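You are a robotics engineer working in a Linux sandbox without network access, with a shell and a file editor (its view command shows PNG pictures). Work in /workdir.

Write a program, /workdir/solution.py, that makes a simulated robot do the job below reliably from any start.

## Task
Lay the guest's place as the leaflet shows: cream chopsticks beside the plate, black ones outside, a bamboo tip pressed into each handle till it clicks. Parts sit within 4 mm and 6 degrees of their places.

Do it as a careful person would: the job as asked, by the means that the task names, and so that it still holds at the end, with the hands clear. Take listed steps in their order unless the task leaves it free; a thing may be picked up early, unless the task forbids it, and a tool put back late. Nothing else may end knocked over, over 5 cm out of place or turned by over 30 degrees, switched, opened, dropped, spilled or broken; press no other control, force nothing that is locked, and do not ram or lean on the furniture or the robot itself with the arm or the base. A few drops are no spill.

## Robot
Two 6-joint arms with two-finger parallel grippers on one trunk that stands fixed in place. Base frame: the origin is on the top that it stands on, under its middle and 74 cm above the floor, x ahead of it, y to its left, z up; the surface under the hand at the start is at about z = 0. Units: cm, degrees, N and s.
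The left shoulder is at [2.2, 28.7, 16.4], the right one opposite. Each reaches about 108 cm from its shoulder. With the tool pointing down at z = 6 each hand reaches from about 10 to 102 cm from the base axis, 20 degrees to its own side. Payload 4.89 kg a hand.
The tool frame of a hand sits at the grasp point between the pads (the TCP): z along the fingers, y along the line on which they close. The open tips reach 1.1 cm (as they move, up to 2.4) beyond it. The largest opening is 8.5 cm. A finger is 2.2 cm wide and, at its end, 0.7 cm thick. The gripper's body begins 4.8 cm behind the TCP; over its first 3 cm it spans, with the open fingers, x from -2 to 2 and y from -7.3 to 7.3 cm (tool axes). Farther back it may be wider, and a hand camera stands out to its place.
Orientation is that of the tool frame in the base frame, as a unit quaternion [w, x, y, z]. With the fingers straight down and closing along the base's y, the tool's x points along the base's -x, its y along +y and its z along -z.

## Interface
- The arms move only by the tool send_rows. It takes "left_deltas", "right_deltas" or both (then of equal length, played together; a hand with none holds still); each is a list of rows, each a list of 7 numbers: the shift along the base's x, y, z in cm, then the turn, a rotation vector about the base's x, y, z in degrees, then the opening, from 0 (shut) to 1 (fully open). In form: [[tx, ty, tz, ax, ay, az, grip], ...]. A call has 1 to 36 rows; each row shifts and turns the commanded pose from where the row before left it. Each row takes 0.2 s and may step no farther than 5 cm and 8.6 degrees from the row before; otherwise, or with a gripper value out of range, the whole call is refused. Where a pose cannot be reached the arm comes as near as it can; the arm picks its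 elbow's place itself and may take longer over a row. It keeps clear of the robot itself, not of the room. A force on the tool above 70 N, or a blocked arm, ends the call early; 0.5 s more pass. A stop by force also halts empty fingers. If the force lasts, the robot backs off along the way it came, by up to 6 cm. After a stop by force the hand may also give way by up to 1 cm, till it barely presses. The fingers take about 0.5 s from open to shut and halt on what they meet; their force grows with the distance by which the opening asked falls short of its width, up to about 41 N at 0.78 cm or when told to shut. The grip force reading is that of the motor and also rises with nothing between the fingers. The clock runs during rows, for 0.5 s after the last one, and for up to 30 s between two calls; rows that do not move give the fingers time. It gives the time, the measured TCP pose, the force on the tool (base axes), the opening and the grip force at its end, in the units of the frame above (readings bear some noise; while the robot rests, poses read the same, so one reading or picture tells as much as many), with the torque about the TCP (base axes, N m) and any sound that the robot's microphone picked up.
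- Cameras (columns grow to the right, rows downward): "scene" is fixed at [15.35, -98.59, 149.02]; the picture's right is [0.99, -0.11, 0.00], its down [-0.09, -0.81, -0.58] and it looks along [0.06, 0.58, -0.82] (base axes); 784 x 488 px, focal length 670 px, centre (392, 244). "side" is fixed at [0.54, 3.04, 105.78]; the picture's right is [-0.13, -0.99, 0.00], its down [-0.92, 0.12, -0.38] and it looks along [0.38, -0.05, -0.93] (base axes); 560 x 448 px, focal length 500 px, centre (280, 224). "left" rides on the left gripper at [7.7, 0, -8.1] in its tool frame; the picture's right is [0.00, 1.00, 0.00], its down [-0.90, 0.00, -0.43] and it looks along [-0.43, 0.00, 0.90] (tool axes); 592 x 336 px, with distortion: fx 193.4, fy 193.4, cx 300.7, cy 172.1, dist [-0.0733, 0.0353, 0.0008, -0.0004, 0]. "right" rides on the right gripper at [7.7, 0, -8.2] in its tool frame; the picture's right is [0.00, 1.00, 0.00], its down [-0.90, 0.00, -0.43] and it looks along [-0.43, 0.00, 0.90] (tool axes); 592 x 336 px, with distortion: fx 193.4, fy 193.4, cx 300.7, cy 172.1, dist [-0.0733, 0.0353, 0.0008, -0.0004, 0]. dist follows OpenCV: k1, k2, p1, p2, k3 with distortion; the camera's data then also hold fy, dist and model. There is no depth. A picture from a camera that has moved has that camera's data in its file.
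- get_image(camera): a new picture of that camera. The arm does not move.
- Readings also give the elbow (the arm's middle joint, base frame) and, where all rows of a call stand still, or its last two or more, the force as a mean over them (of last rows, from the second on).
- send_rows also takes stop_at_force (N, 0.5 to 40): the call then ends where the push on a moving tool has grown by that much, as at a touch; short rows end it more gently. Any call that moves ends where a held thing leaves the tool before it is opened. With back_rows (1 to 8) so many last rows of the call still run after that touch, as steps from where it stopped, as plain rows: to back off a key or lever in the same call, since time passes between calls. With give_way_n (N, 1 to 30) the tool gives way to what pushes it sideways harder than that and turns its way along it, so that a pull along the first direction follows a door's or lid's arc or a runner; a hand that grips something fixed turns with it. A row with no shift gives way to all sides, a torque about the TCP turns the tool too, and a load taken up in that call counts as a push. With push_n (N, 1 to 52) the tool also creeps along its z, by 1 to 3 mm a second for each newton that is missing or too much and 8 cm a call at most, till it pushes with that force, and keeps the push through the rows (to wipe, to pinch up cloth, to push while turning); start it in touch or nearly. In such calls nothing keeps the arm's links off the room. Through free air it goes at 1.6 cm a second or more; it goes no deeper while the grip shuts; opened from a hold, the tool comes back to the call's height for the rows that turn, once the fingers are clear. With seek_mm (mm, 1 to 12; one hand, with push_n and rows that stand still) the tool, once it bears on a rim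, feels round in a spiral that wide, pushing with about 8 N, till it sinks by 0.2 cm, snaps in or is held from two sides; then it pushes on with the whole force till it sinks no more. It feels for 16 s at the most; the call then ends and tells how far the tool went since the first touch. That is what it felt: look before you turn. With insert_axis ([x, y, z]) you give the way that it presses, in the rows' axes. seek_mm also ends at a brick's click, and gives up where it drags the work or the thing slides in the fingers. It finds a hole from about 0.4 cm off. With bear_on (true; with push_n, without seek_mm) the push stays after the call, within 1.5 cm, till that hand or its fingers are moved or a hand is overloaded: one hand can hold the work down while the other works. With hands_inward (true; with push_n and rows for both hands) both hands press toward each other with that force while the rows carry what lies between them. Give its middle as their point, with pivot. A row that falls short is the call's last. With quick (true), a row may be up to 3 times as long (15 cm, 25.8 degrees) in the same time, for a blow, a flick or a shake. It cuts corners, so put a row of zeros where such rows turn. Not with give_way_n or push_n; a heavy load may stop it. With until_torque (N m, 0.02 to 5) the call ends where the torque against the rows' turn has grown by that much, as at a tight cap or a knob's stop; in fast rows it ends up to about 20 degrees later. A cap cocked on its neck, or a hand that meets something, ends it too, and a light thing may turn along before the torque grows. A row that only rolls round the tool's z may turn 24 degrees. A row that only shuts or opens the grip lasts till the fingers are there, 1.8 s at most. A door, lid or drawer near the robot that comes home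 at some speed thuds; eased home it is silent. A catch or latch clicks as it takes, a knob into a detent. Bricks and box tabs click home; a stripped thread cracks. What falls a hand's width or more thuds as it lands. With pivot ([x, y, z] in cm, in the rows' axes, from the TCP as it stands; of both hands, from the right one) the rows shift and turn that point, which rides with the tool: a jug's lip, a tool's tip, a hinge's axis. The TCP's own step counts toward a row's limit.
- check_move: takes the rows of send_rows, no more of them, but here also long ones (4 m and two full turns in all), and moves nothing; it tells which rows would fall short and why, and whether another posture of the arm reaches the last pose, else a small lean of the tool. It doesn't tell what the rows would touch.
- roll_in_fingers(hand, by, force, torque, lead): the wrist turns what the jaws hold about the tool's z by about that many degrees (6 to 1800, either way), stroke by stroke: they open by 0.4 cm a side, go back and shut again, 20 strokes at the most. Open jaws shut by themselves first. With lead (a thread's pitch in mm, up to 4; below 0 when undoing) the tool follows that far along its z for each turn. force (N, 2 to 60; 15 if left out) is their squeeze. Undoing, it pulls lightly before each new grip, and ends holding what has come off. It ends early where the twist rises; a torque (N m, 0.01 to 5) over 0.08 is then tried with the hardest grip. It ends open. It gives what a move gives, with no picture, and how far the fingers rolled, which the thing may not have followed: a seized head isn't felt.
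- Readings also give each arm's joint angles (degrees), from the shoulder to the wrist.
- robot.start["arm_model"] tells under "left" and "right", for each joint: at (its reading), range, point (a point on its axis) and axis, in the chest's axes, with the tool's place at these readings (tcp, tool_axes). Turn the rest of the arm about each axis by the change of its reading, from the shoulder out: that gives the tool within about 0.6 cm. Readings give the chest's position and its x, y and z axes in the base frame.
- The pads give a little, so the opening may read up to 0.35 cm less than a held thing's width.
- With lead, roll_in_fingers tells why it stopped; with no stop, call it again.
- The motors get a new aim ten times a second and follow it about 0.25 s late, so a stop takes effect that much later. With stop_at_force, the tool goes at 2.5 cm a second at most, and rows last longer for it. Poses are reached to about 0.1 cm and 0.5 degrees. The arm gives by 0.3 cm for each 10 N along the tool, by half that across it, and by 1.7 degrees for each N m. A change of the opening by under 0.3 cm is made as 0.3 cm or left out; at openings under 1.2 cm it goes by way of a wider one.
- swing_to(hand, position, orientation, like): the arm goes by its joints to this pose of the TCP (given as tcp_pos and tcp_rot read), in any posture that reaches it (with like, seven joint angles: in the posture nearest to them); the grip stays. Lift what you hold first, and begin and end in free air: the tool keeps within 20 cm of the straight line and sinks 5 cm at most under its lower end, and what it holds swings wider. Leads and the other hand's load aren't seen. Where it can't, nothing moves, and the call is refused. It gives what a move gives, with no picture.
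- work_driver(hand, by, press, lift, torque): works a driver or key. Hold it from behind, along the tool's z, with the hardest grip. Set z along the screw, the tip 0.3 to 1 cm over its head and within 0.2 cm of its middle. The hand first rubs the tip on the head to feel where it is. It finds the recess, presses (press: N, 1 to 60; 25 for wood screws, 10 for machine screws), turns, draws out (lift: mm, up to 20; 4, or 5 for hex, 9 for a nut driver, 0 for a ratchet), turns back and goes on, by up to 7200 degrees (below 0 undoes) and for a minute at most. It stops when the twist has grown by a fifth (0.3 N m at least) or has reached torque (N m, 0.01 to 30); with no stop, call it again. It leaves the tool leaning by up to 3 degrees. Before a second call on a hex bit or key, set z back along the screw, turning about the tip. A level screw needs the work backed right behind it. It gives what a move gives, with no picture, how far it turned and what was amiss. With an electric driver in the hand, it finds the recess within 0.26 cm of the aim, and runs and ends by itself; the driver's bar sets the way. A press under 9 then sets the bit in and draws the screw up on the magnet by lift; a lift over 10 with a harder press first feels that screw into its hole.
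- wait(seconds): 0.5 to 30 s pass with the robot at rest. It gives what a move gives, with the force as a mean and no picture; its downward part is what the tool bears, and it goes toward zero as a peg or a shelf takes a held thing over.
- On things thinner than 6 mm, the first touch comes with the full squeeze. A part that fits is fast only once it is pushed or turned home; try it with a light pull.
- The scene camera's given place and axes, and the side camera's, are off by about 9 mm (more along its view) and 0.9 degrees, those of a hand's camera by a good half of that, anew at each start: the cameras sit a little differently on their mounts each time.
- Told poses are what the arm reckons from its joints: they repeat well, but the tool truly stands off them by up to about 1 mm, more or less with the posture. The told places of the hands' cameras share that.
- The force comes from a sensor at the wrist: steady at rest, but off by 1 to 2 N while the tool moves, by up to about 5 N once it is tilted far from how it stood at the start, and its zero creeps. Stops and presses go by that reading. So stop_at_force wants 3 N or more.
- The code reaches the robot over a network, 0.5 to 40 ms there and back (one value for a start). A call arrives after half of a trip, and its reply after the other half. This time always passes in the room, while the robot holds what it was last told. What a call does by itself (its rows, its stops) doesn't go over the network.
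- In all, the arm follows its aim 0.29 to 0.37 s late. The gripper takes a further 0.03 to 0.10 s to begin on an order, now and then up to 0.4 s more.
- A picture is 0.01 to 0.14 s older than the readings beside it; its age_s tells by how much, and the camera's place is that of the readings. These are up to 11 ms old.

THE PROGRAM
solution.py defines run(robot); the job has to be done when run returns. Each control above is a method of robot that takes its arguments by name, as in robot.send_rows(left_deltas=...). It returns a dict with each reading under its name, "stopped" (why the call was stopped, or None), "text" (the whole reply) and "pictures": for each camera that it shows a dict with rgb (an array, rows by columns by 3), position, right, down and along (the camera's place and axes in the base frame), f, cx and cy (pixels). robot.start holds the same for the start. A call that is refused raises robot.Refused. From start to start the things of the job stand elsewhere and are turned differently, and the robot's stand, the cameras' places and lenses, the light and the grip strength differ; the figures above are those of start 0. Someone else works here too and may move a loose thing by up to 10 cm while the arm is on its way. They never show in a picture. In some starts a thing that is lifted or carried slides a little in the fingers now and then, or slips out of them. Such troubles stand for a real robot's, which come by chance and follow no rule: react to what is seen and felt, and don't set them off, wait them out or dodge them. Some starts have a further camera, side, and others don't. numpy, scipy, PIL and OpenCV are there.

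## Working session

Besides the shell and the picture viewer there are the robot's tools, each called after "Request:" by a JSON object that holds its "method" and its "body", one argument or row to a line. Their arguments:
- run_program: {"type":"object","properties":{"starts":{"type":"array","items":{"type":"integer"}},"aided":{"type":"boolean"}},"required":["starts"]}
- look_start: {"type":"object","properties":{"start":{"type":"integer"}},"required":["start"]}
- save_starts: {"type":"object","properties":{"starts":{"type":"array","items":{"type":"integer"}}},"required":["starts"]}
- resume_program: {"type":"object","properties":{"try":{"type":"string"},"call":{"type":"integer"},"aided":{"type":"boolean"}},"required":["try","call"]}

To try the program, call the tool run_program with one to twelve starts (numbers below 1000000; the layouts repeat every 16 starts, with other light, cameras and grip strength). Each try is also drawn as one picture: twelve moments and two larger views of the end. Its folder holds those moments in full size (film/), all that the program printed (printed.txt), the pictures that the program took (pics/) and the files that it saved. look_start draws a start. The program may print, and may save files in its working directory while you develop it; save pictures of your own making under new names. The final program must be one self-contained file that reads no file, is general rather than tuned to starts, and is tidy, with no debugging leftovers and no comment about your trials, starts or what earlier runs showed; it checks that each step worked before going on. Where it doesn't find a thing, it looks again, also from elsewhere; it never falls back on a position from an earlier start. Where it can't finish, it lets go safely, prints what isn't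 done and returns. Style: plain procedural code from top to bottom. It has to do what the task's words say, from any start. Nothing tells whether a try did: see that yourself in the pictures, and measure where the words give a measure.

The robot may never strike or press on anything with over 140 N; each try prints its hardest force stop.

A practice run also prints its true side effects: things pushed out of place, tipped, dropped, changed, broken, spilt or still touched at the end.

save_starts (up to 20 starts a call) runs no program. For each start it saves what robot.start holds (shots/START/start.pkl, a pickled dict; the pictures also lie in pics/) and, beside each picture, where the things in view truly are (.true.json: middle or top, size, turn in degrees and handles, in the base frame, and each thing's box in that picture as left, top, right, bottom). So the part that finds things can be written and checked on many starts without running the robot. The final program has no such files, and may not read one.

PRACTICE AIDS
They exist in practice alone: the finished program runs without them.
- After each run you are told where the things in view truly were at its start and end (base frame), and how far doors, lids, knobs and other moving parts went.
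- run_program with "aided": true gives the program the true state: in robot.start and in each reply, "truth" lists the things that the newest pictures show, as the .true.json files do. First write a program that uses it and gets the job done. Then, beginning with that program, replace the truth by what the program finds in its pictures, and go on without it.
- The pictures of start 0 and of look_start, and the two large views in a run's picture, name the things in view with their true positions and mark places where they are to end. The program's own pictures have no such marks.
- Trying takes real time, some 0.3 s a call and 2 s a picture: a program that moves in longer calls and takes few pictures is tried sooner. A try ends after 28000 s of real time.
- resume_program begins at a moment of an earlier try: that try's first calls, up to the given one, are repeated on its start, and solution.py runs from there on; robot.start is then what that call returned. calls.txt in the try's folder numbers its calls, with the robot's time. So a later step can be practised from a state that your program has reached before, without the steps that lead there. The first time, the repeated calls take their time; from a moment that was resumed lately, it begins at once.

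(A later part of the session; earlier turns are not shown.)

View /workdir/view/a.png

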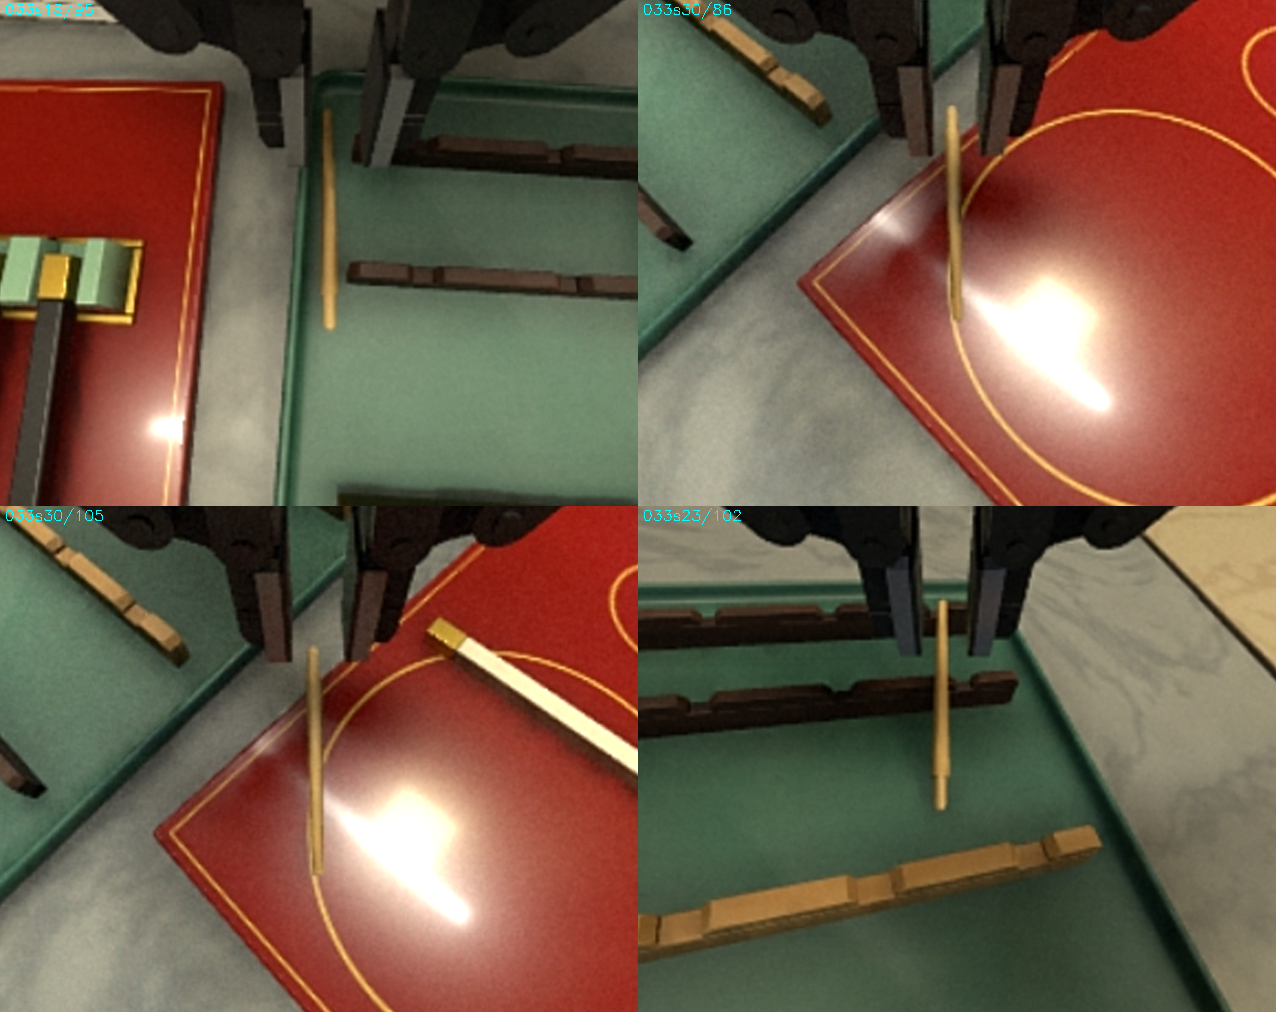

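```bash
cd /workdir/runs; for s in 16 17 18 19 21 23 30; do echo "== $s"; awk '/== lay chopstick/{p=1} /== lay cream|== survey/{p=0} p' 033_start$s/log.txt | grep 'plan (\|sight rest\|feel.*set_down\|inspect ch\|Setback' | cut -c1-135 | head -8; done; grep 'inspect' 033_start23/log.txt | grep -v '\[v\|miss\|unreach' | tail -14 | cut -c1-100; grep '^final' 033_start23/log.txt
```

```text
== 16
   plan ('right', array([ -0.31,   0.  ,   2.21, 180.  ,   8.  ,   0.  ]), 180)
     sight rest moved [ 0.01 -0.01  0.   -0.16  0.  ] err [-0.02 -0.04  0.   -0.46  0.  ] clar [1.2]
!! Setback: the chopstick rest has slipped.
   plan ('right', array([ -1.08,   0.  ,   2.32, 180.  ,  25.  ,   0.  ]), 180)
     sight rest moved [ 0.45 -0.72  0.   -8.95  0.  ] err [ -2.35  -0.16  -1.14   3.21 -36.  ] clar [0.88]
     sight rest moved [-0.11 -0.32  0.   -4.61  0.  ] err [ -2.28   0.17  -1.2   -1.4  -36.  ] clar [0.83]
     sight rest moved [-0.48 -0.29  0.    0.53  0.  ] err [ -1.85   0.25  -1.53   0.65 -36.  ] clar [0.76]
     feel right ['set_down'] asked 2.71 went 0.52 aside [ 0.01  0.03 -0.  ] True [ 1.4 -3.5 -0.1]
== 17
   plan ('right', array([0.31, 0.  , 2.21, 0.  , 8.  , 0.  ]), 180)
     sight rest moved [ 0.07  0.03  0.   -0.32  0.  ] err [-0.06 -0.06  0.   -0.06  0.  ] clar [1.13]
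     sight rest moved [-0.06 -0.05 -0.   -0.24  0.  ] err [ 0.01 -0.03  0.21 -0.26 -0.18] clar [1.54]
     feel right ['set_down'] asked 2.69 went 1.40 aside [ 0.02  0.   -0.  ] True [-0.2  0.6  0.8]
     sight rest moved [ 0.06  0.05  0.   -0.09  0.  ] err [-0.07 -0.09  0.   -0.29  0.  ] clar [1.22]
     inspect chopstick rest True [-0.05 -0.02] board err [0.04 0.06]
== 18
   plan ('right', array([ -0.31,   0.  ,   2.21, 180.  ,   8.  ,   0.  ]), 180)
     sight rest moved [ 0.01 -0.01  0.   -0.02  0.  ] err [0.   0.06 0.   0.01 0.  ] clar [1.23]
!! Setback: the chopstick rest has slipped.
   plan ('right', array([ -1.08,   0.  ,   2.32, 180.  ,  25.  ,   0.  ]), 180)
     sight rest moved [ 0.02 -0.02  0.   -0.05  0.  ] err [-0.02 -0.03  0.   -0.13  0.  ] clar [1.21]
     sight rest moved [-0.01 -0.07  0.    0.12  0.  ] err [-0.03  0.   -0.01  0.03  0.16] clar [1.25]
     feel right ['set_down'] asked 2.70 went 1.62 aside [ 0.03  0.06 -0.  ] True [-2.1  0.5 -0.8]
     sight rest moved [ 0.01  0.09  0.   -0.7   0.  ] err [ 0.   -0.11  0.   -0.02  0.  ] clar [1.46]
== 19
   plan ('right', array([ -0.31,   0.  ,   2.21, 180.  ,   8.  ,   0.  ]), 180)
     sight rest moved [0.05 0.09 0.   0.12 0.  ] err [-0.05 -0.13  0.   -0.23  0.  ] clar [1.3]
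     sight rest moved [ 0.03 -0.08  0.   -0.28  0.  ] err [-0.03 -0.    0.06 -0.66 -0.25] clar [1.5]
     feel right ['set_down'] asked 2.67 went 1.93 aside [-0.01 -0.02 -0.  ] True [ 0.5 -0.5 -0.4]
     sight rest moved [0.03 0.02 0.   0.36 0.  ] err [-0.04 -0.07  0.   -0.46  0.  ] clar [1.47]
     inspect chopstick rest True [ 0.01 -0.04] board err [0.01 0.08]
== 21
   plan ('right', array([ -0.31,   0.  ,   2.21, 180.  ,   8.  ,   0.  ]), 180)
     sight rest moved [-0.03 -0.09  0.   -0.45  0.  ] err [ 0.02  0.01  0.   -0.13  0.  ] clar [1.28]
     sight rest moved [-0.01 -0.07  0.    0.2   0.  ] err [ 0.07  0.01  0.05 -0.17  0.16] clar [1.6]
     feel right ['set_down'] asked 2.72 went 1.62 aside [ 0.01 -0.02 -0.  ] True [0.2 0.  0.9]
     sight rest moved [ 0.02  0.    0.   -0.86  0.  ] err [ 0.02  0.06  0.   -0.48  0.  ] clar [1.59]
     inspect chopstick rest True [-0.02  0.02] board err [ 0.08 -0.11]
== 23
   plan ('right', array([ -0.31,   0.  ,   2.21, 180.  ,   8.  ,   0.  ]), 0)
     sight rest moved [-0.06 -0.15  0.   -0.29  0.  ] err [ 0.02  0.08  0.   -0.24  0.  ] clar [1.31]
!! Setback: the chopstick rest has slipped.
   plan ('right', array([ -1.08,   0.  ,   2.32, 180.  ,  25.  ,   0.  ]), 0)
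     sight rest moved [ 0.03 -0.03  0.   -0.13  0.  ] err [-0.01  0.05  0.03 -0.21  0.  ] clar [1.45]
     sight rest moved [-0.01  0.02  0.   -0.47  0.  ] err [ 0.03  0.12  0.   -0.8  -0.22] clar [1.36]
     feel right ['set_down'] asked 2.70 went 1.58 aside [-0.02  0.01 -0.  ] True [ 0.3 -0.6  0.9]
     sight rest moved [-0.02 -0.    0.   -0.05  0.  ] err [-0.02  0.05  0.    0.09  0.  ] clar [1.55]
== 30
   plan ('right', array([0.31, 0.  , 2.21, 0.  , 8.  , 0.  ]), 0)
     sight rest moved [-0.    0.05  0.    0.02  0.  ] err [ 0.09 -0.05  0.    0.21  0.  ] clar [1.18]
     sight rest moved [ 0.04  0.05  0.   -0.1   0.  ] err [ 0.05 -0.03  0.05 -0.5  -0.17] clar [1.08]
     feel right ['set_down'] asked 2.73 went 2.00 aside [ 0.  0. -0.] True [-0.4 -0.1  0.5]
     sight rest moved [ 0.03 -0.1   0.   -0.35  0.  ] err [ 0.01 -0.    0.   -0.36  0.  ] clar [1.25]
     inspect chopstick rest True [-0.02 -0.05] board err [0.01 0.04]
     inspect black handle 3 True [-0.08 -0.03] board err [-0.16  0.07]
     inspect black handle 4 True [-0.1  -0.13] board err [-0.2   0.07]
     inspect black handle 4 False [-19.53   2.13] board err [-0.02  0.09]
     inspect black handle 4 True [-0.15 -0.1 ] board err [-0.17  0.1 ]
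     inspect cup False [0.28 0.06] board err [-0.06  0.03]
     inspect cup True [ 0.06 -0.06] board err [-0.07  0.02]
     inspect plate True [ 0.15 -0.02] board err [-0.03  0.06]
     inspect chopstick rest True [-0.03  0.04] board err [-0.13  0.06]
     inspect cream handle 1 True [0.07 0.02] board err [-0.13  0.06]
     inspect cream handle 2 True [-0.04 -0.01] board err [-0.13  0.08]
     inspect black handle 3 True [-0.07 -0.02] board err [-0.15  0.06]
     inspect black handle 4 True [-0.06 -0.15] board err [-0.15  0.11]
     inspect cup True [ 0.03 -0.1 ] board err [-0.08 -0.01]
     inspect plate True [ 0.13 -0.03] board err [-0.03  0.05]
final chopstick rest [ 0.06 -0.05 -0.  ]
final cream handle 1 [ 0.15 -0.06 -0.04]
final cream handle 2 [ 0.1  -0.03 -0.04]
final black handle 3 [ 0.08 -0.05 -0.04]
final black handle 4 [ 0.07 -0.22 -0.04]
final tip 1 [ 0.05 -0.09 -0.05]
final tip 2 [ 0.   -0.06 -0.05]
final tip 3 [ 0.09 -0.06 -0.05]
final tip 4 [ 0.18 -0.21 -0.15]
final cup [ 0.03 -0.1  -0.  ]
final plate [ 0.1  -0.09  0.  ]
```

```bash
cd /workdir/dev; wc -l p*.py; cat mk.sh; cat p1_base.py
```

```text
  291 p1_base.py
   94 p2_board.py
  128 p3_things.py
  134 p4_search.py
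  209 p5_plan.py
  145 p6_survey.py
  254 p7_steps.py
   21 probe1.py
 1276 total
#!/bin/bash
cd /workdir/dev
case $1 in
 dbg) cat p[0-9]_*.py dbg.py > ../solution.py;;
 survey) cat p[0-9]_*.py dbg.py > ../solution.py; echo "STOP_AFTER_SURVEY = True" >> ../solution.py;;
 inj) cat p[0-9]_*.py dbg.py inj.py > ../solution.py;;
 final) cat p[0-9]_*.py > ../solution.py;;
esac
python3 -m pyflakes ../solution.py 2>/dev/null; python3 -c "import ast;ast.parse(open('/workdir/solution.py').read())"; wc -l ../solution.py
"""Lay a guest's place: chopstick rest, handles, bamboo tips, cup and plate, in the leaflet's order.

A hand pose is [x, y, z, yaw, tilt, lean] (cm, degrees). At zero angles the fingers point down, close
along y, and the camera sits behind them, looking towards +x. Tilt turns the hand about the line on
which it closes (its top goes forward), lean turns it sideways.
The place of a thing is [x, y, z, yaw, slope]. Board points are (u, v, height), as the guest sees them.
"""
from contextlib import suppress
from itertools import islice
from types import SimpleNamespace

import cv2
import numpy as np
from scipy import ndimage
from scipy.optimize import least_squares
from scipy.spatial.transform import Rotation

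HANDS = ("left", "right")
SIDE = {"left": 1, "right": -1}
HOME = {"left": np.array([34.0, 35, 35, 0, 0, 0]), "right": np.array([30.0, -62, 30, 0, 0, 0])}
UP = np.array([0.0, 0.0, 1.0])
CAMERA = np.array([7.7, 0.0, -8.15])
JAWS = 8.5
FINGER_REACH = 2.43
FINGER_HALF = 1.1

BOARD_TOP = 1.0
BORDER_HALF = (16.36, 13.385)
PLATE_SPOT, PLATE_RING = (-7.76, -4.79), 7.3
CUP_SPOT, CUP_RING = (-7.76, 8.18), 3.01
REST_SPOT, FRAME_HALF, FRAME_TOP = (8.2, 5.47), (6.415, 1.337), 0.285
LANES = (3.7, 6.3, 10.1, 12.7)
DASH_V, BUTT_V = -10.77, -10.5

ORIGIN = np.zeros(5)
STICK_SLOPE = 4.1
SEATED = 11.15
ENTERED = SEATED + 1.0
JOINING_HEIGHT = 2.15
TOLERANCE = 0.28
ROUNDS = 10
# Places for a hand's camera, sweep by sweep: ahead of the board's middle, out to the hand's side, height and yaw.
SWEEPS = ([(2, out, 30, 90) for out in (3, 13, 23, 33, 43)],
          [(ahead, out, 30, 0) for out in (7, 21, 35) for ahead in (-3, 8)],
          [(7, out, 25, 90) for out in (8, 18, 28, 38, 48)])
HANDLES = ("cream", "black")
STICKS = (*HANDLES, "tip")

# Half length, half width, half height and the radius of the rounding.
SHAPES = {"rest": (6.2, 1.1, 0.9, 0.0), "cream": (8.25, 0.45, 0.45, 0.0), "black": (8.25, 0.45, 0.45, 0.0),
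          "tip": (4.33, 0.3, 0.3, 0.0), "cup": (0.0, 0.0, 2.6, 2.8), "plate": (0.0, 0.0, 1.2, 7.0)}
# The height of a part's middle on its tray, the jaws' opening round it and their width when they hold it.
STORED = {"rest": 1.4, "cream": 2.2, "black": 2.2, "tip": 2.0, "cup": 3.1, "plate": 1.7}
OPENING = {"rest": 3.2, "cream": 1.45, "black": 1.45, "tip": 1.35, "cup": 8.5, "plate": 1.6}
GRIPPED = {"rest": 2.2, "cream": 0.9, "black": 0.9, "tip": 0.55, "cup": 5.5, "plate": 0.5}
# The evidence from which on a thing counts as found.
SURE = {"rest": 0.7, "cream": 0.7, "black": 0.5, "tip": 0.85, "cup": 0.8, "plate": 0.7}
RIMS = {"cup": (2.83, 2.49), "plate": (7.0,)}
# How far below its top a thing's rounded edges show.
ROUNDING = {"rest": 0.12, "cream": 0.13, "black": 0.13, "tip": 0.0, "cup": 0.07, "plate": 0.33}
FERRULE = 6.85
# Where a handle's colour is seen to end at its ferrule (along, height), and how many points stand for that edge.
FERRULE_EDGES = {"cream": (6.79, 0.57, 14), "black": (6.87, 0.37, 4)}
TIP_RADII = ((-3.12, -3.08, 4.3), (0.215, 0.29, 0.16))
NOTCH_EDGES = (1.11, 2.69, 3.71, 5.29)
REST_PROFILE = ((0.3, 0.9), (0.8, 0.9), (1.9, 0.1), (3.0, 0.9), (3.4, 0.9), (4.5, 0.1), (5.6, 0.9))

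# Colours, as logarithms against the table's grey: red and blue over green, their spread, and the
# brightness at which a likeness begins and at which it is full.
COLOURS = {"rest": (-0.19, -0.09, 0.15, -1.4, -0.6), "cream": (0.05, -0.08, 0.17, -0.5, 0.5),
           "black": (0.0, 0.0, 0.14, 0.5, -0.7), "tip": (0.14, -0.33, 0.2, -0.9, -0.1),
           "cup": (0.03, -0.09, 0.17, -0.9, 0.3), "plate": (0.03, -0.09, 0.17, -0.9, 0.3),
           "board": (1.4, -0.1, 0.8, -3.0, -2.5)}

# What a fit to the gold lines may change of the board's place (5 numbers) and the camera's mount (6).
FREE_BOARD = np.eye(11)[[0, 1, 3]]
FREE_BOTH = np.vstack([FREE_BOARD, np.eye(11)[5:]])
FREE_CAMERA = 0.1 * np.eye(11)[5:]
PROFILE = np.arange(-18, 18.01, 0.25)
CELL = 0.25
GROUND = np.stack(np.meshgrid(np.arange(0, 72, CELL), np.arange(-66, 66, CELL), [0.0], indexing="ij"), -1)[:, :, 0]


class Setback(Exception):
    """Something is not as expected: the hands let go and the table is looked over again."""


# ---------------------------------------------------------------- geometry

def wrap(angle, period=360.0):
    return (angle + period / 2) % period - period / 2


def heading(yaw, slope=0.0):
    yaw, slope = np.radians([yaw, slope])
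    return np.array([np.cos(yaw) * np.cos(slope), np.sin(yaw) * np.cos(slope), np.sin(slope)])


def bearing(vector):
    return np.degrees(np.arctan2(vector[1], vector[0]))


def thing_axes(place):
    """Columns: along the thing, to its left, up."""
    along, left = heading(place[3], place[4]), heading(place[3] + 90)
    return np.column_stack([along, left, np.cross(along, left)])


def to_base(place, points):
    return np.asarray(points, float) @ thing_axes(place).T + place[:3]


def to_thing(place, points):
    return (np.asarray(points, float) - place[:3]) @ thing_axes(place)


def tool_axes(pose):
    return Rotation.from_euler("ZYX", pose[3:], degrees=True).as_matrix() * [-1, 1, -1]


def pose_of(position, axes):
    return np.r_[position, Rotation.from_matrix(axes * [-1, 1, -1]).as_euler("ZYX", degrees=True)]


def carried(pose, start, end):
    """The hand pose that brings a thing, held at that pose, from one place to another."""
    return pose_of(to_base(end, to_thing(start, pose[:3])), thing_axes(end) @ thing_axes(start).T @ tool_axes(pose))


def riding(place, start, end):
    """Where a held thing is once the hand has gone from one pose to another."""
    turn = tool_axes(end) @ tool_axes(start).T
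    along = turn @ thing_axes(place)[:, 0]
    return np.r_[end[:3] + turn @ (place[:3] - start[:3]), bearing(along), np.degrees(np.arcsin(along[2]))]


def moved(pose, shift):
    return np.r_[pose[:3] + shift, pose[3:]]


def backed(pose, distance):
    return moved(pose, -distance * tool_axes(pose)[:, 2])


def displaced(place, along=0.0, left=0.0, up=0.0, yaw=0.0, slope=0.0):
    return np.r_[to_base(place, [along, left, up]), place[3] + yaw, place[4] + slope]


def turned_about(place):
    return np.r_[place[:3], place[3] + 180, -place[4]]


def camera_pose(point, yaw, tilt):
    """The pose that has the hand's camera at the point."""
    pose = np.r_[point, yaw, tilt, 0.0]
    return moved(pose, -tool_axes(pose) @ CAMERA)


# ---------------------------------------------------------------- motion

def reading(job, hand, name):
    return np.array(job.reply[f"{hand}_{name}"], float)


def measured_pose(job, hand):
    w, x, y, z = reading(job, hand, "tcp_rot")
    return unwound(hand, pose_of(reading(job, hand, "tcp_pos"), Rotation.from_quat([x, y, z, w]).as_matrix()))


def shoulder(hand):
    return np.array([6.0, 42.0 * SIDE[hand], 16.4])


def arm_heading(hand, pose):
    """The direction in which the arm stretches from its base for this pose."""
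    wrist = backed(pose, 24.2)[:3] - shoulder(hand)
    return bearing(wrist) + SIDE[hand] * np.degrees(np.arcsin(min(1.0, 13.4 / np.hypot(*wrist[:2]))))


def wrist_joints(hand, pose):
    """The arm's last three joints, from the hand inwards."""
    sideways = heading(arm_heading(hand, pose) + 90)
    link = np.cross(tool_axes(pose)[:, 2], sideways)
    return np.cumsum([backed(pose, 24.2)[:3], -10.0 * link / np.linalg.norm(link), 12.7 * SIDE[hand] * sideways], 0)


def unwound(hand, pose):
    """The same pose, with the yaw that the last joint reaches without passing its stop."""
    middle = arm_heading(hand, pose)
    return np.r_[pose[:3], middle + wrap(pose[3] - middle), pose[4:]]


def rows_through(start, poses, grip, step, turn):
    rows = []
    for pose in poses:
        change = pose - start
        count = max(1, int(np.ceil(max(np.linalg.norm(change[:3]) / step, np.linalg.norm(change[3:]) / turn))))
        for k in range(count):
            before, after = (tool_axes(start + change * j / count) for j in (k, k + 1))
            rows.append([*change[:3] / count, *Rotation.from_matrix(after @ before.T).as_rotvec(degrees=True), grip])
        start = pose
    return [[float(value) for value in row] for row in rows]


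def send(job, hand, rows, **options):
    """Plays the rows. True if they were cut short."""
    try:
        job.reply = job.robot.send_rows(**{f"{hand}_deltas": rows}, **options)
    except job.robot.Refused as refusal:
        raise Setback(f"a move of the {hand} hand was refused") from refusal
    job.heard_click |= "snap" in job.reply["text"] or "click" in job.reply["text"]
    if job.reply["stopped"]:
        job.aim = {each: measured_pose(job, each) for each in HANDS}
    return bool(job.reply["stopped"])


def go(job, hand, *poses, step=4.0, turn=7.0, **options):
    """Moves through the poses in free air."""
    poses = [unwound(hand, pose) for pose in poses]
    rows = rows_through(job.aim[hand], poses, job.grip[hand], step, turn)
    stopped = any(send(job, hand, rows[k:k + 36], **options) for k in range(0, len(rows), 36))
    job.aim[hand] = measured_pose(job, hand)
    miss = job.aim[hand] - poses[-1]
    if stopped or np.linalg.norm(miss[:3]) > 0.7 or np.abs(miss[3:]).max() > 3:
        raise Setback(f"the {hand} hand was held up on its way")
    job.aim[hand] = poses[-1] + miss / 2


def feel(job, hand, shift, force, step=0.1):
    """Shifts the hand slowly, till the push on it has grown by the force. True at such a touch."""
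    rows = rows_through(job.aim[hand], [moved(job.aim[hand], shift)], job.grip[hand], max(step, np.linalg.norm(shift) / 35), 1)
    touched = send(job, hand, rows, stop_at_force=force)
    job.aim[hand] = measured_pose(job, hand)
    return touched


def set_jaws(job, hand, width):
    if job.grip[hand] != width / JAWS:
        job.grip[hand] = width / JAWS
        send(job, hand, [[0.0] * 6 + [job.grip[hand]]])


def reachable(job, **paths):
    """Whether the arms can follow these paths, one hand after the other, and keep clear of each other."""
    rows = {hand: rows_through(job.aim[hand], [unwound(hand, pose) for pose in path], job.grip[hand], 100.0, 60.0)
            for hand, path in paths.items()}
    turns = {f"{hand}_deltas": [row if mover == hand else [0.0] * 6 + [job.grip[hand]] for mover in rows for row in rows[mover]]
             for hand in rows}
    try:
        return "every row is in reach" in job.robot.check_move(**turns)["text"]
    except job.robot.Refused:
        return False


# ---------------------------------------------------------------- cameras

def look(job, hand):
    """A picture from the hand's camera, placed by the hand's own pose so that the two agree."""
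    job.reply = {**job.reply, **job.robot.get_image(camera=hand)}
    picture, pose = job.reply["pictures"][hand], measured_pose(job, hand)
    view = SimpleNamespace(hand=hand, rgb=picture["rgb"].astype(np.float32), grey=job.grey[hand], layers={}, tcp=pose[:3],
                           told_at=pose[:3] + tool_axes(pose) @ CAMERA, jaws=float(reading(job, hand, "width")),
                           told_axes=Rotation.from_matrix([picture["right"], picture["down"], picture["along"]]).as_matrix(),
                           focal=np.array([picture["f"], picture.get("fy", picture["f"])]),
                           centre=np.array([picture["cx"], picture["cy"]]), dist=picture.get("dist", np.zeros(5)),
                           screen=hand_balls(other(hand), job.aim[other(hand)], reading(job, other(hand), "width")))
    return mounted(view, job.mount[hand])


def mounted(view, mount):
    """The view, corrected for how the camera sits on its mount (shift and turn in its own axes)."""
    view.at = view.told_at + mount[:3] @ view.told_axes
    view.axes = Rotation.from_rotvec(mount[3:], degrees=True).as_matrix() @ view.told_axes
    return view


def project(view, points):
    local = (points - view.at) @ view.axes.T
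    depth = np.maximum(local[..., 2], 0.1)
    x, y = np.clip(local[..., 0] / depth, -2.2, 2.2), np.clip(local[..., 1] / depth, -2.2, 2.2)
    k1, k2, p1, p2, k3 = view.dist
    r2 = x * x + y * y
    radial = 1 + r2 * (k1 + r2 * (k2 + r2 * k3))
    bent = [x * radial + 2 * p1 * x * y + p2 * (r2 + 2 * x * x), y * radial + p1 * (r2 + 2 * y * y) + 2 * p2 * x * y]
    return np.stack(bent, -1) * view.focal + view.centre


def sample(image, pixels):
    flat = pixels.reshape(len(pixels), -1, 2).astype(np.float32)
    values = cv2.remap(image, flat, None, cv2.INTER_LINEAR, borderMode=cv2.BORDER_REPLICATE)
    return values.reshape(pixels.shape[:-1] + image.shape[2:]).astype(np.float32)
```

```bash
cd /workdir/dev; cat p5_plan.py
```

```text
# ---------------------------------------------------------------- keeping clear

def hand_balls(hand, pose, jaws):
    """Balls (x, y, z, radius) that cover the fingers, the gripper, its camera and the wrist."""
    half = jaws / 2
    finger = [(x * (1.1 - r), half + r, FINGER_REACH - back, r) for x in (-1, 0, 1) for back, r in ((0.4, 0.36), (1.45, 0.68), (2.6, 0.68))]
    finger += [(0, half + 1.2, -1.4, 1.1), (0, 0.7 * half + 2.3, -3.6, 1.5), (0, 0.2 * half + 4.5, -6.6, 1.9)]
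    balls = np.array([(x, side * y, z, r) for x, y, z, r in finger for side in (-1, 1)]
                     + [(0, 0, -8, 3.4), (0, 0, -13, 4.4), (0, 0, -19, 4.4), (8.2, 0, -9.5, 2.8), (5, 0, -12, 2.8)], float)
    balls[:, :3] = pose[:3] + balls[:, :3] @ tool_axes(pose).T
    return np.vstack([balls, np.c_[wrist_joints(hand, pose), [5.5] * 3]])


def thing_balls(kind, place):
    length, _, height, radius = SHAPES[kind]
    size = min(height, 1.2)
    ring = [heading(angle) * (radius - size) + (size - height) * UP for angle in range(0, 360, 20)]
    points = to_base(place, ring if radius else np.outer(np.linspace(-length, length, 15), [1, 0, 0]))
    return np.c_[points, np.full(len(points), size)]


def whole(part):
    """The part, with the tip that sits in it."""
    return [part, part.mate] if part.mate and part.mate.clicked else [part]


def part_balls(part, place):
    return np.vstack([thing_balls(each.kind, displaced(place, along)) for each, along in zip(whole(part), (0, SEATED))])


def clearance(job, balls, ignored=()):
    """The least distance from the balls to the leaflet, the walls, the camera pole and the parts."""
    boxes = job.fixtures + [(part.place, SHAPES[part.kind]) for part in job.parts
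                            if part.place is not None and not any(part is other for other in ignored)]
    gaps = []
    for place, shape in boxes:
        out = np.maximum(np.abs(to_thing(place, balls[:, :3])) - shape[:3], 0)
        gaps.append(np.hypot(np.maximum(np.hypot(out[:, 0], out[:, 1]) - shape[3], 0), out[:, 2]) - balls[:, 3])
    return np.min(gaps, initial=np.inf)


def has_room(job, hand, pose, jaws, ignored):
    """Whether the hand fits there: the fingers by a hair, all the rest by a good margin."""
    balls = hand_balls(hand, pose, jaws)
    balls[:, 3] += np.where(balls[:, 3] > 1, 0.8, 0.1)
    span = np.linalg.norm(wrist_joints(hand, pose)[2] - shoulder(hand))
    return 15 < span < 80 and clearance(job, balls, ignored) > 0


def way_to(job, hand, pose):
    """A path up, across and down to the pose, no higher than it takes to keep the hand and its load clear."""
    start, end, load = job.aim[hand], unwound(hand, pose), job.load[hand]

    def clear(at):
        balls = hand_balls(hand, at, reading(job, hand, "width"))
        if load:
            balls = np.vstack([balls, part_balls(load.part, riding(load.part.place, load.pose, at))])
        return np.min(balls[:, 2] - balls[:, 3]) > 3.2 and clearance(job, balls, whole(load.part) if load else []) > 0.8

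    def paths(detours):
        for height in (6, 8, 10, 13, 17, 22, 30, 40):
            upright = [moved(p, max(height - p[2], 0) * UP) for p in (start, end)]
            slanted = [backed(p, max(height - p[2], 0) / -tool_axes(p)[2, 2]) for p in (start, end)]
            middle = np.r_[38.0, (upright[0] + upright[1])[1:] / 2]
            aside = [moved(p, np.r_[38, 30 * SIDE[hand], p[2]] - p[:3]) for p in upright]
            for path in ([upright[0], *aside, upright[1]],) if detours else (upright, [upright[0], middle, upright[1]], slanted):
                if height >= min(start[2], end[2], 40) - 4 and all(
                        clear(a + (b - a) * k) for a, b in zip(path, path[1:]) for k in np.linspace(0, 1, 20)):
                    yield path + [end]

    return next((path for detours in (False, True) for path in islice(paths(detours), 6) if reachable(job, **{hand: path})), None)


def travel(job, hand, *poses):
    """Goes to the first of the poses to which there is a clear way."""
    for pose in poses:
        path = way_to(job, hand, pose)
        if path:
            return go(job, hand, *path, **({"step": 2.0, "turn": 5.0} if job.load[hand] else {}))
    raise Setback(f"the {hand} hand has no clear way")


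def look_from(job, hand, poses):
    """A view from the first of the poses that the hand can get to."""
    travel(job, hand, *(pose for pose in poses if has_room(job, hand, pose, reading(job, hand, "width"), [])))
    return look(job, hand)


def park(job, hand, high=False):
    pose = np.array([40.0, 10, 55, 0, 0, 0]) if high and hand == "left" else HOME[hand]
    if np.linalg.norm(job.aim[hand][:3] - pose[:3]) > 1:
        travel(job, hand, pose)


def other(hand):
    return HANDS[hand == "left"]


# ---------------------------------------------------------------- grasps, as poses about a part's middle

def pinch(along, below, tilt, yaw=0.0, roll=0.0):
    """Grips a long part from above, with the fingers' lowest corner that far below its middle."""
    depth = FINGER_REACH - (below - FINGER_HALF * abs(np.sin(np.radians(tilt)))) / np.cos(np.radians(tilt))
    axes = Rotation.from_euler("x", roll, degrees=True).as_matrix() @ tool_axes([0, 0, 0, yaw, tilt, 0])
    return backed(pose_of([along, 0, 0], axes), depth)


def rim_pinch(direction, side):
    """Grips the plate's rim from that direction, with one finger under it and one inside."""
    point = 6.9 * heading(direction) + 1.1 * UP - 1.4 * heading(direction, 38)
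    return backed(np.r_[point, direction + 90 * side, 0, 52 * side], 2.4)


def grasps(kind):
    """The ways to grip a part, the best first."""
    if kind == "rest":
        at_humps = ((0, 25), (3.2, 25), (5.3, 25), (3.2, 45), (5.3, 45), (5.3, 55), (0, 8))
        return [pinch(along * sign, 0.35, tilt, yaw) for along, tilt in at_humps for sign, yaw in ((1, 0), (-1, 180))]
    if kind in HANDLES:
        return [pinch(along, 0.45, tilt, yaw) for along in (0, 2.5, -2.5) for yaw in (0, 180) for tilt in (8, 22, -8)]
    if kind == "cup":
        return [np.array([0, 0, 1.2, yaw, tilt, 0]) for tilt in (0, 15) for yaw in (0, -45, 45, -90, 90, -135, 135, 180)]
    return [rim_pinch(direction, side) for direction in range(-180, 180, 20) for side in (1, -1)]


def tip_grasps(tip):
    """The ways to grip a tip: slanted on its tray, nearly upright if it may lie flat, and elsewhere along it after a setback."""
    along = (0.35, 0.35, 1.9, -0.6)[tip.setbacks % 4]
    slanted = [pinch(along, 1.05, tilt, 0, roll) for tilt in (20, 10) for roll in (0, 18, -18)]
    upright = [pinch(along, 0.7, 6, 0, roll) for roll in (0, 10, -10)]
    return slanted + upright if tip.place[2] == STORED["tip"] and not tip.setbacks else upright + slanted


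def usable(job, hand, grasp, part, place):
    """The hand's poses before and at this grip of the part, if there is room for both."""
    pose = carried(grasp, ORIGIN, place)
    poses = [backed(pose, 4.5), pose]
    return poses if all(has_room(job, hand, p, OPENING[part.kind], [part, part.mate]) for p in poses) else None


def target(job, goal, turn=0.0):
    u, v, height, yaw, slope = goal
    return np.r_[to_base(job.board, [u, v, height]), job.board[3] + yaw + turn, slope]


def plan_carry(job, part, goal):
    """Picks the hand, the grasp and, for a part that looks the same turned, its turn on the board.

    After setbacks with the part, it goes on to the next best ways.
    """
    turns = {"rest": (0, 180), "cup": range(0, 360, 45), "plate": range(0, 360, 20)}.get(part.kind, (0,))
    for hand in HANDS if part.kind in RIMS else HANDS[::-1]:
        park(job, other(hand), high=part.place[1] > 25)
        set_jaws(job, hand, OPENING[part.kind])
        options = []
        for rank, grasp in enumerate(grasps(part.kind)):
            take = usable(job, hand, grasp, part, part.place)
            for turn in turns if take else ():
                leave = usable(job, hand, grasp, part, target(job, goal, turn))
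                if leave:
                    swing = abs(unwound(hand, take[1])[3] - unwound(hand, leave[1])[3])
                    stray = sum(np.hypot(*(backed(p[1], 24)[:2] - job.board[:2])) for p in (take, leave))
                    path = [backed(take[1], 10), take[1], moved(take[1], 2 * UP), moved(leave[1], 10 * UP), leave[1], backed(leave[1], 10)]
                    options.append((swing / 60 + (stray / 8 if part.kind == "plate" else rank), grasp, turn, path))
        options.sort(key=lambda option: option[0])
        best = list(islice((option for option in options[:50] if reachable(job, **{hand: option[3]})), 1 + part.setbacks // 2))
        if best:
            return hand, *best[-1][1:3]
    raise Setback(f"no hand can take the {part.name}")


def joining_place(job, spot):
    """Where a handle that lies at this spot is held for the joining."""
    place = target(job, spot)
    return moved(place, (BOARD_TOP + JOINING_HEIGHT - displaced(place, SEATED)[2]) * UP)


def joining_spots(job, tip):
    """The handle's own place, unless that has led to setbacks; then spots on the board's free half, turned to suit the arms."""
    spare = [(u, v, 0.45, yaw - job.board[3], 0) for yaw in (-90, -45, 0) for u, v in ((-7, 0), (-7, 5), (-7, -5))]
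    return [tip.mate.goal] * (tip.setbacks < 2) + [spot for spot in spare if clearance(job, np.vstack(
        [thing_balls("cream", displaced(target(job, spot), along)) for along in (0, SEATED)]), [tip.mate]) > 2]


def plan_joining(job, tip):
    """Picks the spot for the joining, the hand that brings the tip, its grasp, its pose for the push on the tip's point,
    and the other hand's hold on the handle."""
    holds = [pinch(-2.5, 0.45, -8), pinch(-2.5, 0.55, -20), pinch(-2.5, 0.55, 22, 180), pinch(-4.5, 0.55, -25)]
    for spot in joining_spots(job, tip):
        place = joining_place(job, spot)
        for hand in HANDS if 35 < wrap(place[3]) < 170 else HANDS[::-1]:
            park(job, other(hand))
            set_jaws(job, hand, OPENING["tip"])
            set_jaws(job, other(hand), OPENING[tip.mate.kind])
            for grasp in tip_grasps(tip):
                push = pinch(SHAPES["tip"][0] + FINGER_HALF + 0.6, 1.1, 0, 0, grasp[5])
                take, wait, leave = (usable(job, hand, grasp, tip, at) for at in
                                     (tip.place, displaced(place, SEATED + 3.6), displaced(place, SEATED)))
                behind = usable(job, hand, push, tip, displaced(place, ENTERED))
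                if not (take and wait and leave and behind and reachable(job, **{hand: [moved(take[0], 8 * UP), take[1]]})):
                    continue
                for hold in holds:
                    keep = usable(job, other(hand), hold, tip.mate, target(job, spot))
                    if keep and reachable(job, **{hand: [moved(wait[1], 8 * UP), wait[1], *behind, leave[1]],
                                                  other(hand): [moved(keep[1], 8 * UP), keep[1], moved(keep[1], 2 * UP)]}):
                        return spot, hand, grasp, push, hold
    raise Setback(f"the hands cannot bring the {tip.name} to its handle")
```

```bash
cd /workdir/dev; cat p7_steps.py
```

```text
# ---------------------------------------------------------------- taking and laying

def holds(job, hand, part):
    return abs(reading(job, hand, "width") - GRIPPED[part.kind]) < 0.3


def take(job, hand, part, grasp):
    """Looks at the part from close by, grips it and checks the grip."""
    for _ in range(3):
        expected = part.place
        travel(job, hand, backed(carried(grasp, ORIGIN, expected), 4.5))
        views = [look(job, hand)]
        part.place = sight(views, part.kind, expected, (2.5, 1.0, 0, 5, 0))
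        if np.hypot(*(part.place - expected)[:2]) < 0.6:
            break
    if part.kind == "tip" and facing(views, part.kind, part.place) < 0:
        raise Setback(f"the {part.name} lies the other way round")
    pose = carried(grasp, ORIGIN, part.place)
    go(job, hand, backed(pose, 4.0))
    if feel(job, hand, (pose - job.aim[hand])[:3], 5.0, step=0.2):
        blocked = np.linalg.norm((pose - job.aim[hand])[:3]) > (1.2 if part.kind == "tip" else 0.55)
        go(job, hand, backed(job.aim[hand], 3.0 if blocked else 0.12), step=0.3)
        if blocked:
            raise Setback(f"something is in the way to the {part.name}")
    if part.kind == "plate":  # it sags in the fingers and comes down a little nearer to them
        part.place = displaced(part.place, *0.23 * grasp[:2] / np.hypot(*grasp[:2]))
    job.load[hand] = SimpleNamespace(part=part, pose=measured_pose(job, hand), home=part.place)
    set_jaws(job, hand, 0.0)
    if not holds(job, hand, part):
        raise Setback(f"the fingers did not get the {part.name}")


def sight_load(job, hand, views, slack):
    """Sees how the part sits in the fingers now, as far as there are views of it."""
    load, pose = job.load[hand], measured_pose(job, hand)
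    if not holds(job, hand, load.part):
        raise Setback(f"the {load.part.name} has slipped")
    load.part.place, load.pose = riding(load.part.place, load.pose, pose), pose
    if views:
        load.part.place = sight(views, load.part.kind, load.part.place, slack)


def release(job, hand):
    """Opens the fingers, unless they are empty, and draws them off the part."""
    load, job.load[hand] = job.load[hand], None
    load.part.place = riding(load.part.place, load.pose, measured_pose(job, hand))
    if reading(job, hand, "width") > 0.15:
        set_jaws(job, hand, OPENING[load.part.kind])
    go(job, hand, backed(job.aim[hand], 4.5), step=0.7)


def set_down(job, hand, part, spot, turn=0.0, slide=2.5):
    """Lines the held part up above its place and lowers it till it stands; the rest has to sink into its frame.

    The fingers hide too much of the cup and the plate to see how they sit.
    """
    load = job.load[hand]
    for _ in range(4):
        views = [] if part.kind in RIMS else [look(job, hand)]
        for view in views:
            sight_board(job, view)
        sight_load(job, hand, views, (slide, 0.3, 0, 0.5, 0))
        goal = target(job, spot, turn)
        pose = carried(load.pose, part.place, goal)
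        go(job, hand, np.r_[pose[:2], job.aim[hand][2], pose[3:]], step=0.5, turn=2.0)
        feel(job, hand, (pose[2] - 0.7 - job.aim[hand][2]) * UP, 3.0)
        if part.kind == "rest" and 0.22 < job.aim[hand][2] - pose[2] < 0.8:
            send(job, hand, [[0.0] * 6 + [job.grip[hand]]] * 2, push_n=8, seek_mm=3, insert_axis=[0, 0, -1])
            job.aim[hand] = measured_pose(job, hand)
        if part.kind != "rest" or job.aim[hand][2] - pose[2] < 0.22:
            release(job, hand)
            part.place[[2, 4]] = goal[[2, 4]]
            job.covered.add(part.kind)
            return
        go(job, hand, moved(job.aim[hand], 1.5 * UP), step=0.5)
    raise Setback(f"the {part.name} does not settle in its place")


def carry(job, part, spot):
    """Brings the part to a spot on the board. Gives the hand that did it."""
    hand, grasp, turn = plan_carry(job, part, spot)
    take(job, hand, part, grasp)
    above = unwound(hand, moved(carried(job.load[hand].pose, part.place, target(job, spot, turn)), 2 * UP))
    distance, swing = np.hypot(*(above - job.aim[hand])[:2]), abs(above[3] - job.aim[hand][3])
    lift = 0.3 if part.kind in HANDLES and distance < 0.5 and swing < 3 else 2.0
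    go(job, hand, moved(job.aim[hand], lift * UP), step=lift / 4)
    if distance > 1.5 or swing > 10:
        travel(job, hand, above)
    set_down(job, hand, part, spot, turn)
    return hand


def lay(job, part):
    for tolerance in (0.2, 0.2, 0.24, TOLERANCE):
        if inspect(job, carry(job, part, part.goal), part, tolerance):
            return
    raise Setback(f"the {part.name} does not stay in its place")


# ---------------------------------------------------------------- joining

def look_from_aside(job, hand, handle):
    """A view of the handle's mouth from the side, which shows how high the other hand holds the tip."""
    near = np.sign(to_thing(handle.place, shoulder(hand))[1])
    points = [to_base(handle.place, [along, 13 * side, 14]) for along in (0, -4, -8) for side in (near, -near)]
    poses = [camera_pose(point, handle.place[3], -10) for point in points]
    return look_from(job, hand, [pose for pose in poses if reachable(job, **{hand: [moved(pose, 5 * UP), pose]})])


def enter(job, hand, tip, rise):
    """Slides the tip's peg into the handle, as far as it goes lightly, aiming that much above the mouth.
    True if it went in; if not, draws it back."""
    load, handle = job.load[hand], tip.mate
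    axis = thing_axes(handle.place)[:, 0]
    go(job, hand, *(carried(load.pose, tip.place, displaced(handle.place, SEATED + gap, up=rise)) for gap in (3.2, 1.85)), step=0.5, turn=2.0)
    touched = feel(job, hand, -2.0 * axis, 8)
    for each in HANDS:
        sight_load(job, each, [], None)
    distance = to_thing(handle.place, tip.place[:3])[0]
    if job.heard_click or touched and distance < ENTERED:
        return True
    feel(job, hand, (SEATED + 3.6 - distance) * axis, 40, step=0.3)
    return False


def press_home(job, hand, tip, push):
    """Lets go of the tip and pushes on its point with the shut fingers, as a grip would slide before the click."""
    axis = thing_axes(tip.mate.place)[:, 0]
    tip.place, job.load[hand] = displaced(tip.mate.place, to_thing(tip.mate.place, tip.place[:3])[0]), None
    set_jaws(job, hand, OPENING["tip"])
    go(job, hand, carried(push, ORIGIN, tip.place), step=0.7, turn=3.0)
    set_jaws(job, hand, 0.0)
    for force in (16, 21):
        feel(job, hand, -3.0 * axis, force)
        if job.heard_click:
            break
    tip.clicked = job.heard_click
    feel(job, hand, 1.2 * axis, 40, step=0.3)
    go(job, hand, backed(job.aim[hand], 4.5), step=1.0)
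    if not tip.clicked:
        raise Setback(f"the {tip.name} does not click home")


def join(job, tip):
    """One hand holds the handle just clear of where it lies while the other presses the tip into it."""
    handle = tip.mate
    spot, hand, grasp, push, hold = plan_joining(job, tip)
    helper = other(hand)
    if spot is not handle.goal:
        carry(job, handle, spot)
        park(job, helper)
        set_jaws(job, hand, OPENING["tip"])
        set_jaws(job, helper, OPENING[handle.kind])
    take(job, hand, tip, grasp)
    go(job, hand, moved(job.aim[hand], 2 * UP), step=0.5)
    travel(job, hand, carried(job.load[hand].pose, tip.place, displaced(joining_place(job, spot), SEATED + 3.6, up=0.5)))
    for rise in (0.0, 0.0, 0.2, -0.2):
        aside = look_from_aside(job, helper, handle)
        take(job, helper, handle, hold)
        go(job, helper, moved(job.aim[helper], (joining_place(job, spot) - target(job, spot))[:3]), step=0.15)
        view = look(job, hand)
        sight_board(job, view)
        for each in (view, aside):
            fit_board([each], job.board, job.mount[each.hand], job.covered, FREE_CAMERA)
        sight_load(job, hand, [view, aside], (2.0, 0.3, 1.6, 0, 10))
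        sight_load(job, helper, [view], (0.8, 0.5, 0, 1.5, 0))
        job.heard_click = False
        if enter(job, hand, tip, rise):
            press_home(job, hand, tip, push)
        set_down(job, helper, handle, spot, slide=0.0)
        if tip.clicked:
            park(job, helper)
            return None if inspect(job, hand, handle, 0.2) else lay(job, handle)
    raise Setback(f"the {tip.name} does not go into its handle")


def let_go(job):
    """Puts down what the hands hold, where it came from if they can get there, and lifts them."""
    for hand in sorted(HANDS, key=lambda hand: not (job.load[hand] and job.load[hand].part.kind == "tip")):
        load = job.load[hand]
        if load and holds(job, hand, load.part):
            home = carried(load.pose, load.part.place, load.home)
            if np.hypot(*(job.aim[hand] - home)[:2]) > 1.0:
                path = way_to(job, hand, moved(home, 2 * UP))
                if path:
                    go(job, hand, *path, step=2.0, turn=5.0)
            feel(job, hand, min(home[2] - 1.0 - job.aim[hand][2], -0.3) * UP, 3.0)
        if load:
            release(job, hand)
    for hand in HANDS:
        if job.aim[hand][2] < 14:
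            go(job, hand, backed(job.aim[hand], 14 - job.aim[hand][2]), step=2.0)


# ---------------------------------------------------------------- the job

def new_part(name, kind, goal, mate=None):
    return SimpleNamespace(name=name, kind=kind, goal=goal, mate=mate, place=None, clicked=False, done=False, setbacks=0)


def list_parts():
    """The parts in the leaflet's order, each with its place on the board."""
    handles = [new_part(f"{kind} handle {k + 1}", kind, (u, BUTT_V + 8.3, 1.04, 90, STICK_SLOPE))
               for k, (kind, u) in enumerate(zip(("cream", "cream", "black", "black"), LANES))]
    tips = [new_part(f"tip {k + 1}", "tip", (u, BUTT_V + 8.3 + SEATED, 1.85, 90, STICK_SLOPE), handles[k])
            for k, u in enumerate(LANES)]
    for tip in tips:
        tip.mate.mate = tip
    return [new_part("chopstick rest", "rest", (*REST_SPOT, 0.9, 0, 0)), *handles, *tips,
            new_part("cup", "cup", (*CUP_SPOT, 2.6, 0, 0)), new_part("plate", "plate", (*PLATE_SPOT, 1.2, 0, 0))]


def work(job):
    """Looks the table over and does what is still to do. True if there was nothing."""
    let_go(job)
    survey(job)
    undone = [part for part in job.parts if not part.done]
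    for part in undone:
        try:
            if not part.clicked:
                (join if part.kind == "tip" else lay)(job, part)
        except Setback:
            part.setbacks += 1
            raise
        part.done = True
    return not undone


def run(robot):
    job = SimpleNamespace(robot=robot, reply=robot.start, parts=list_parts(), board=None, covered=set(), fixtures=[], table=None,
                          heard_click=False, aim={}, grip=dict.fromkeys(HANDS, 1.0), load=dict.fromkeys(HANDS),
                          mount=dict.fromkeys(HANDS, np.zeros(6)), grey=dict.fromkeys(HANDS, np.full(3, 110.0)))
    for hand in HANDS:
        job.aim[hand] = measured_pose(job, hand)
    for hand in HANDS:
        raised = np.r_[job.aim[hand][:2], max(job.aim[hand][2], 35.0), job.aim[hand][3:]]
        with suppress(Setback):
            go(job, hand, raised, np.r_[38.0, raised[1:]])
    for _ in range(ROUNDS):
        try:
            if work(job):
                break
        except Setback as setback:
            print(f"Setback: {setback}.")
    try:
        let_go(job)
        for hand in HANDS:
            park(job, hand)
    except Setback as setback:
        print(f"Setback: {setback}.")
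    undone = [part.name for part in job.parts if not part.done]
    print("Not done: " + ", ".join(undone) + "." if undone else "The place is laid.")
```

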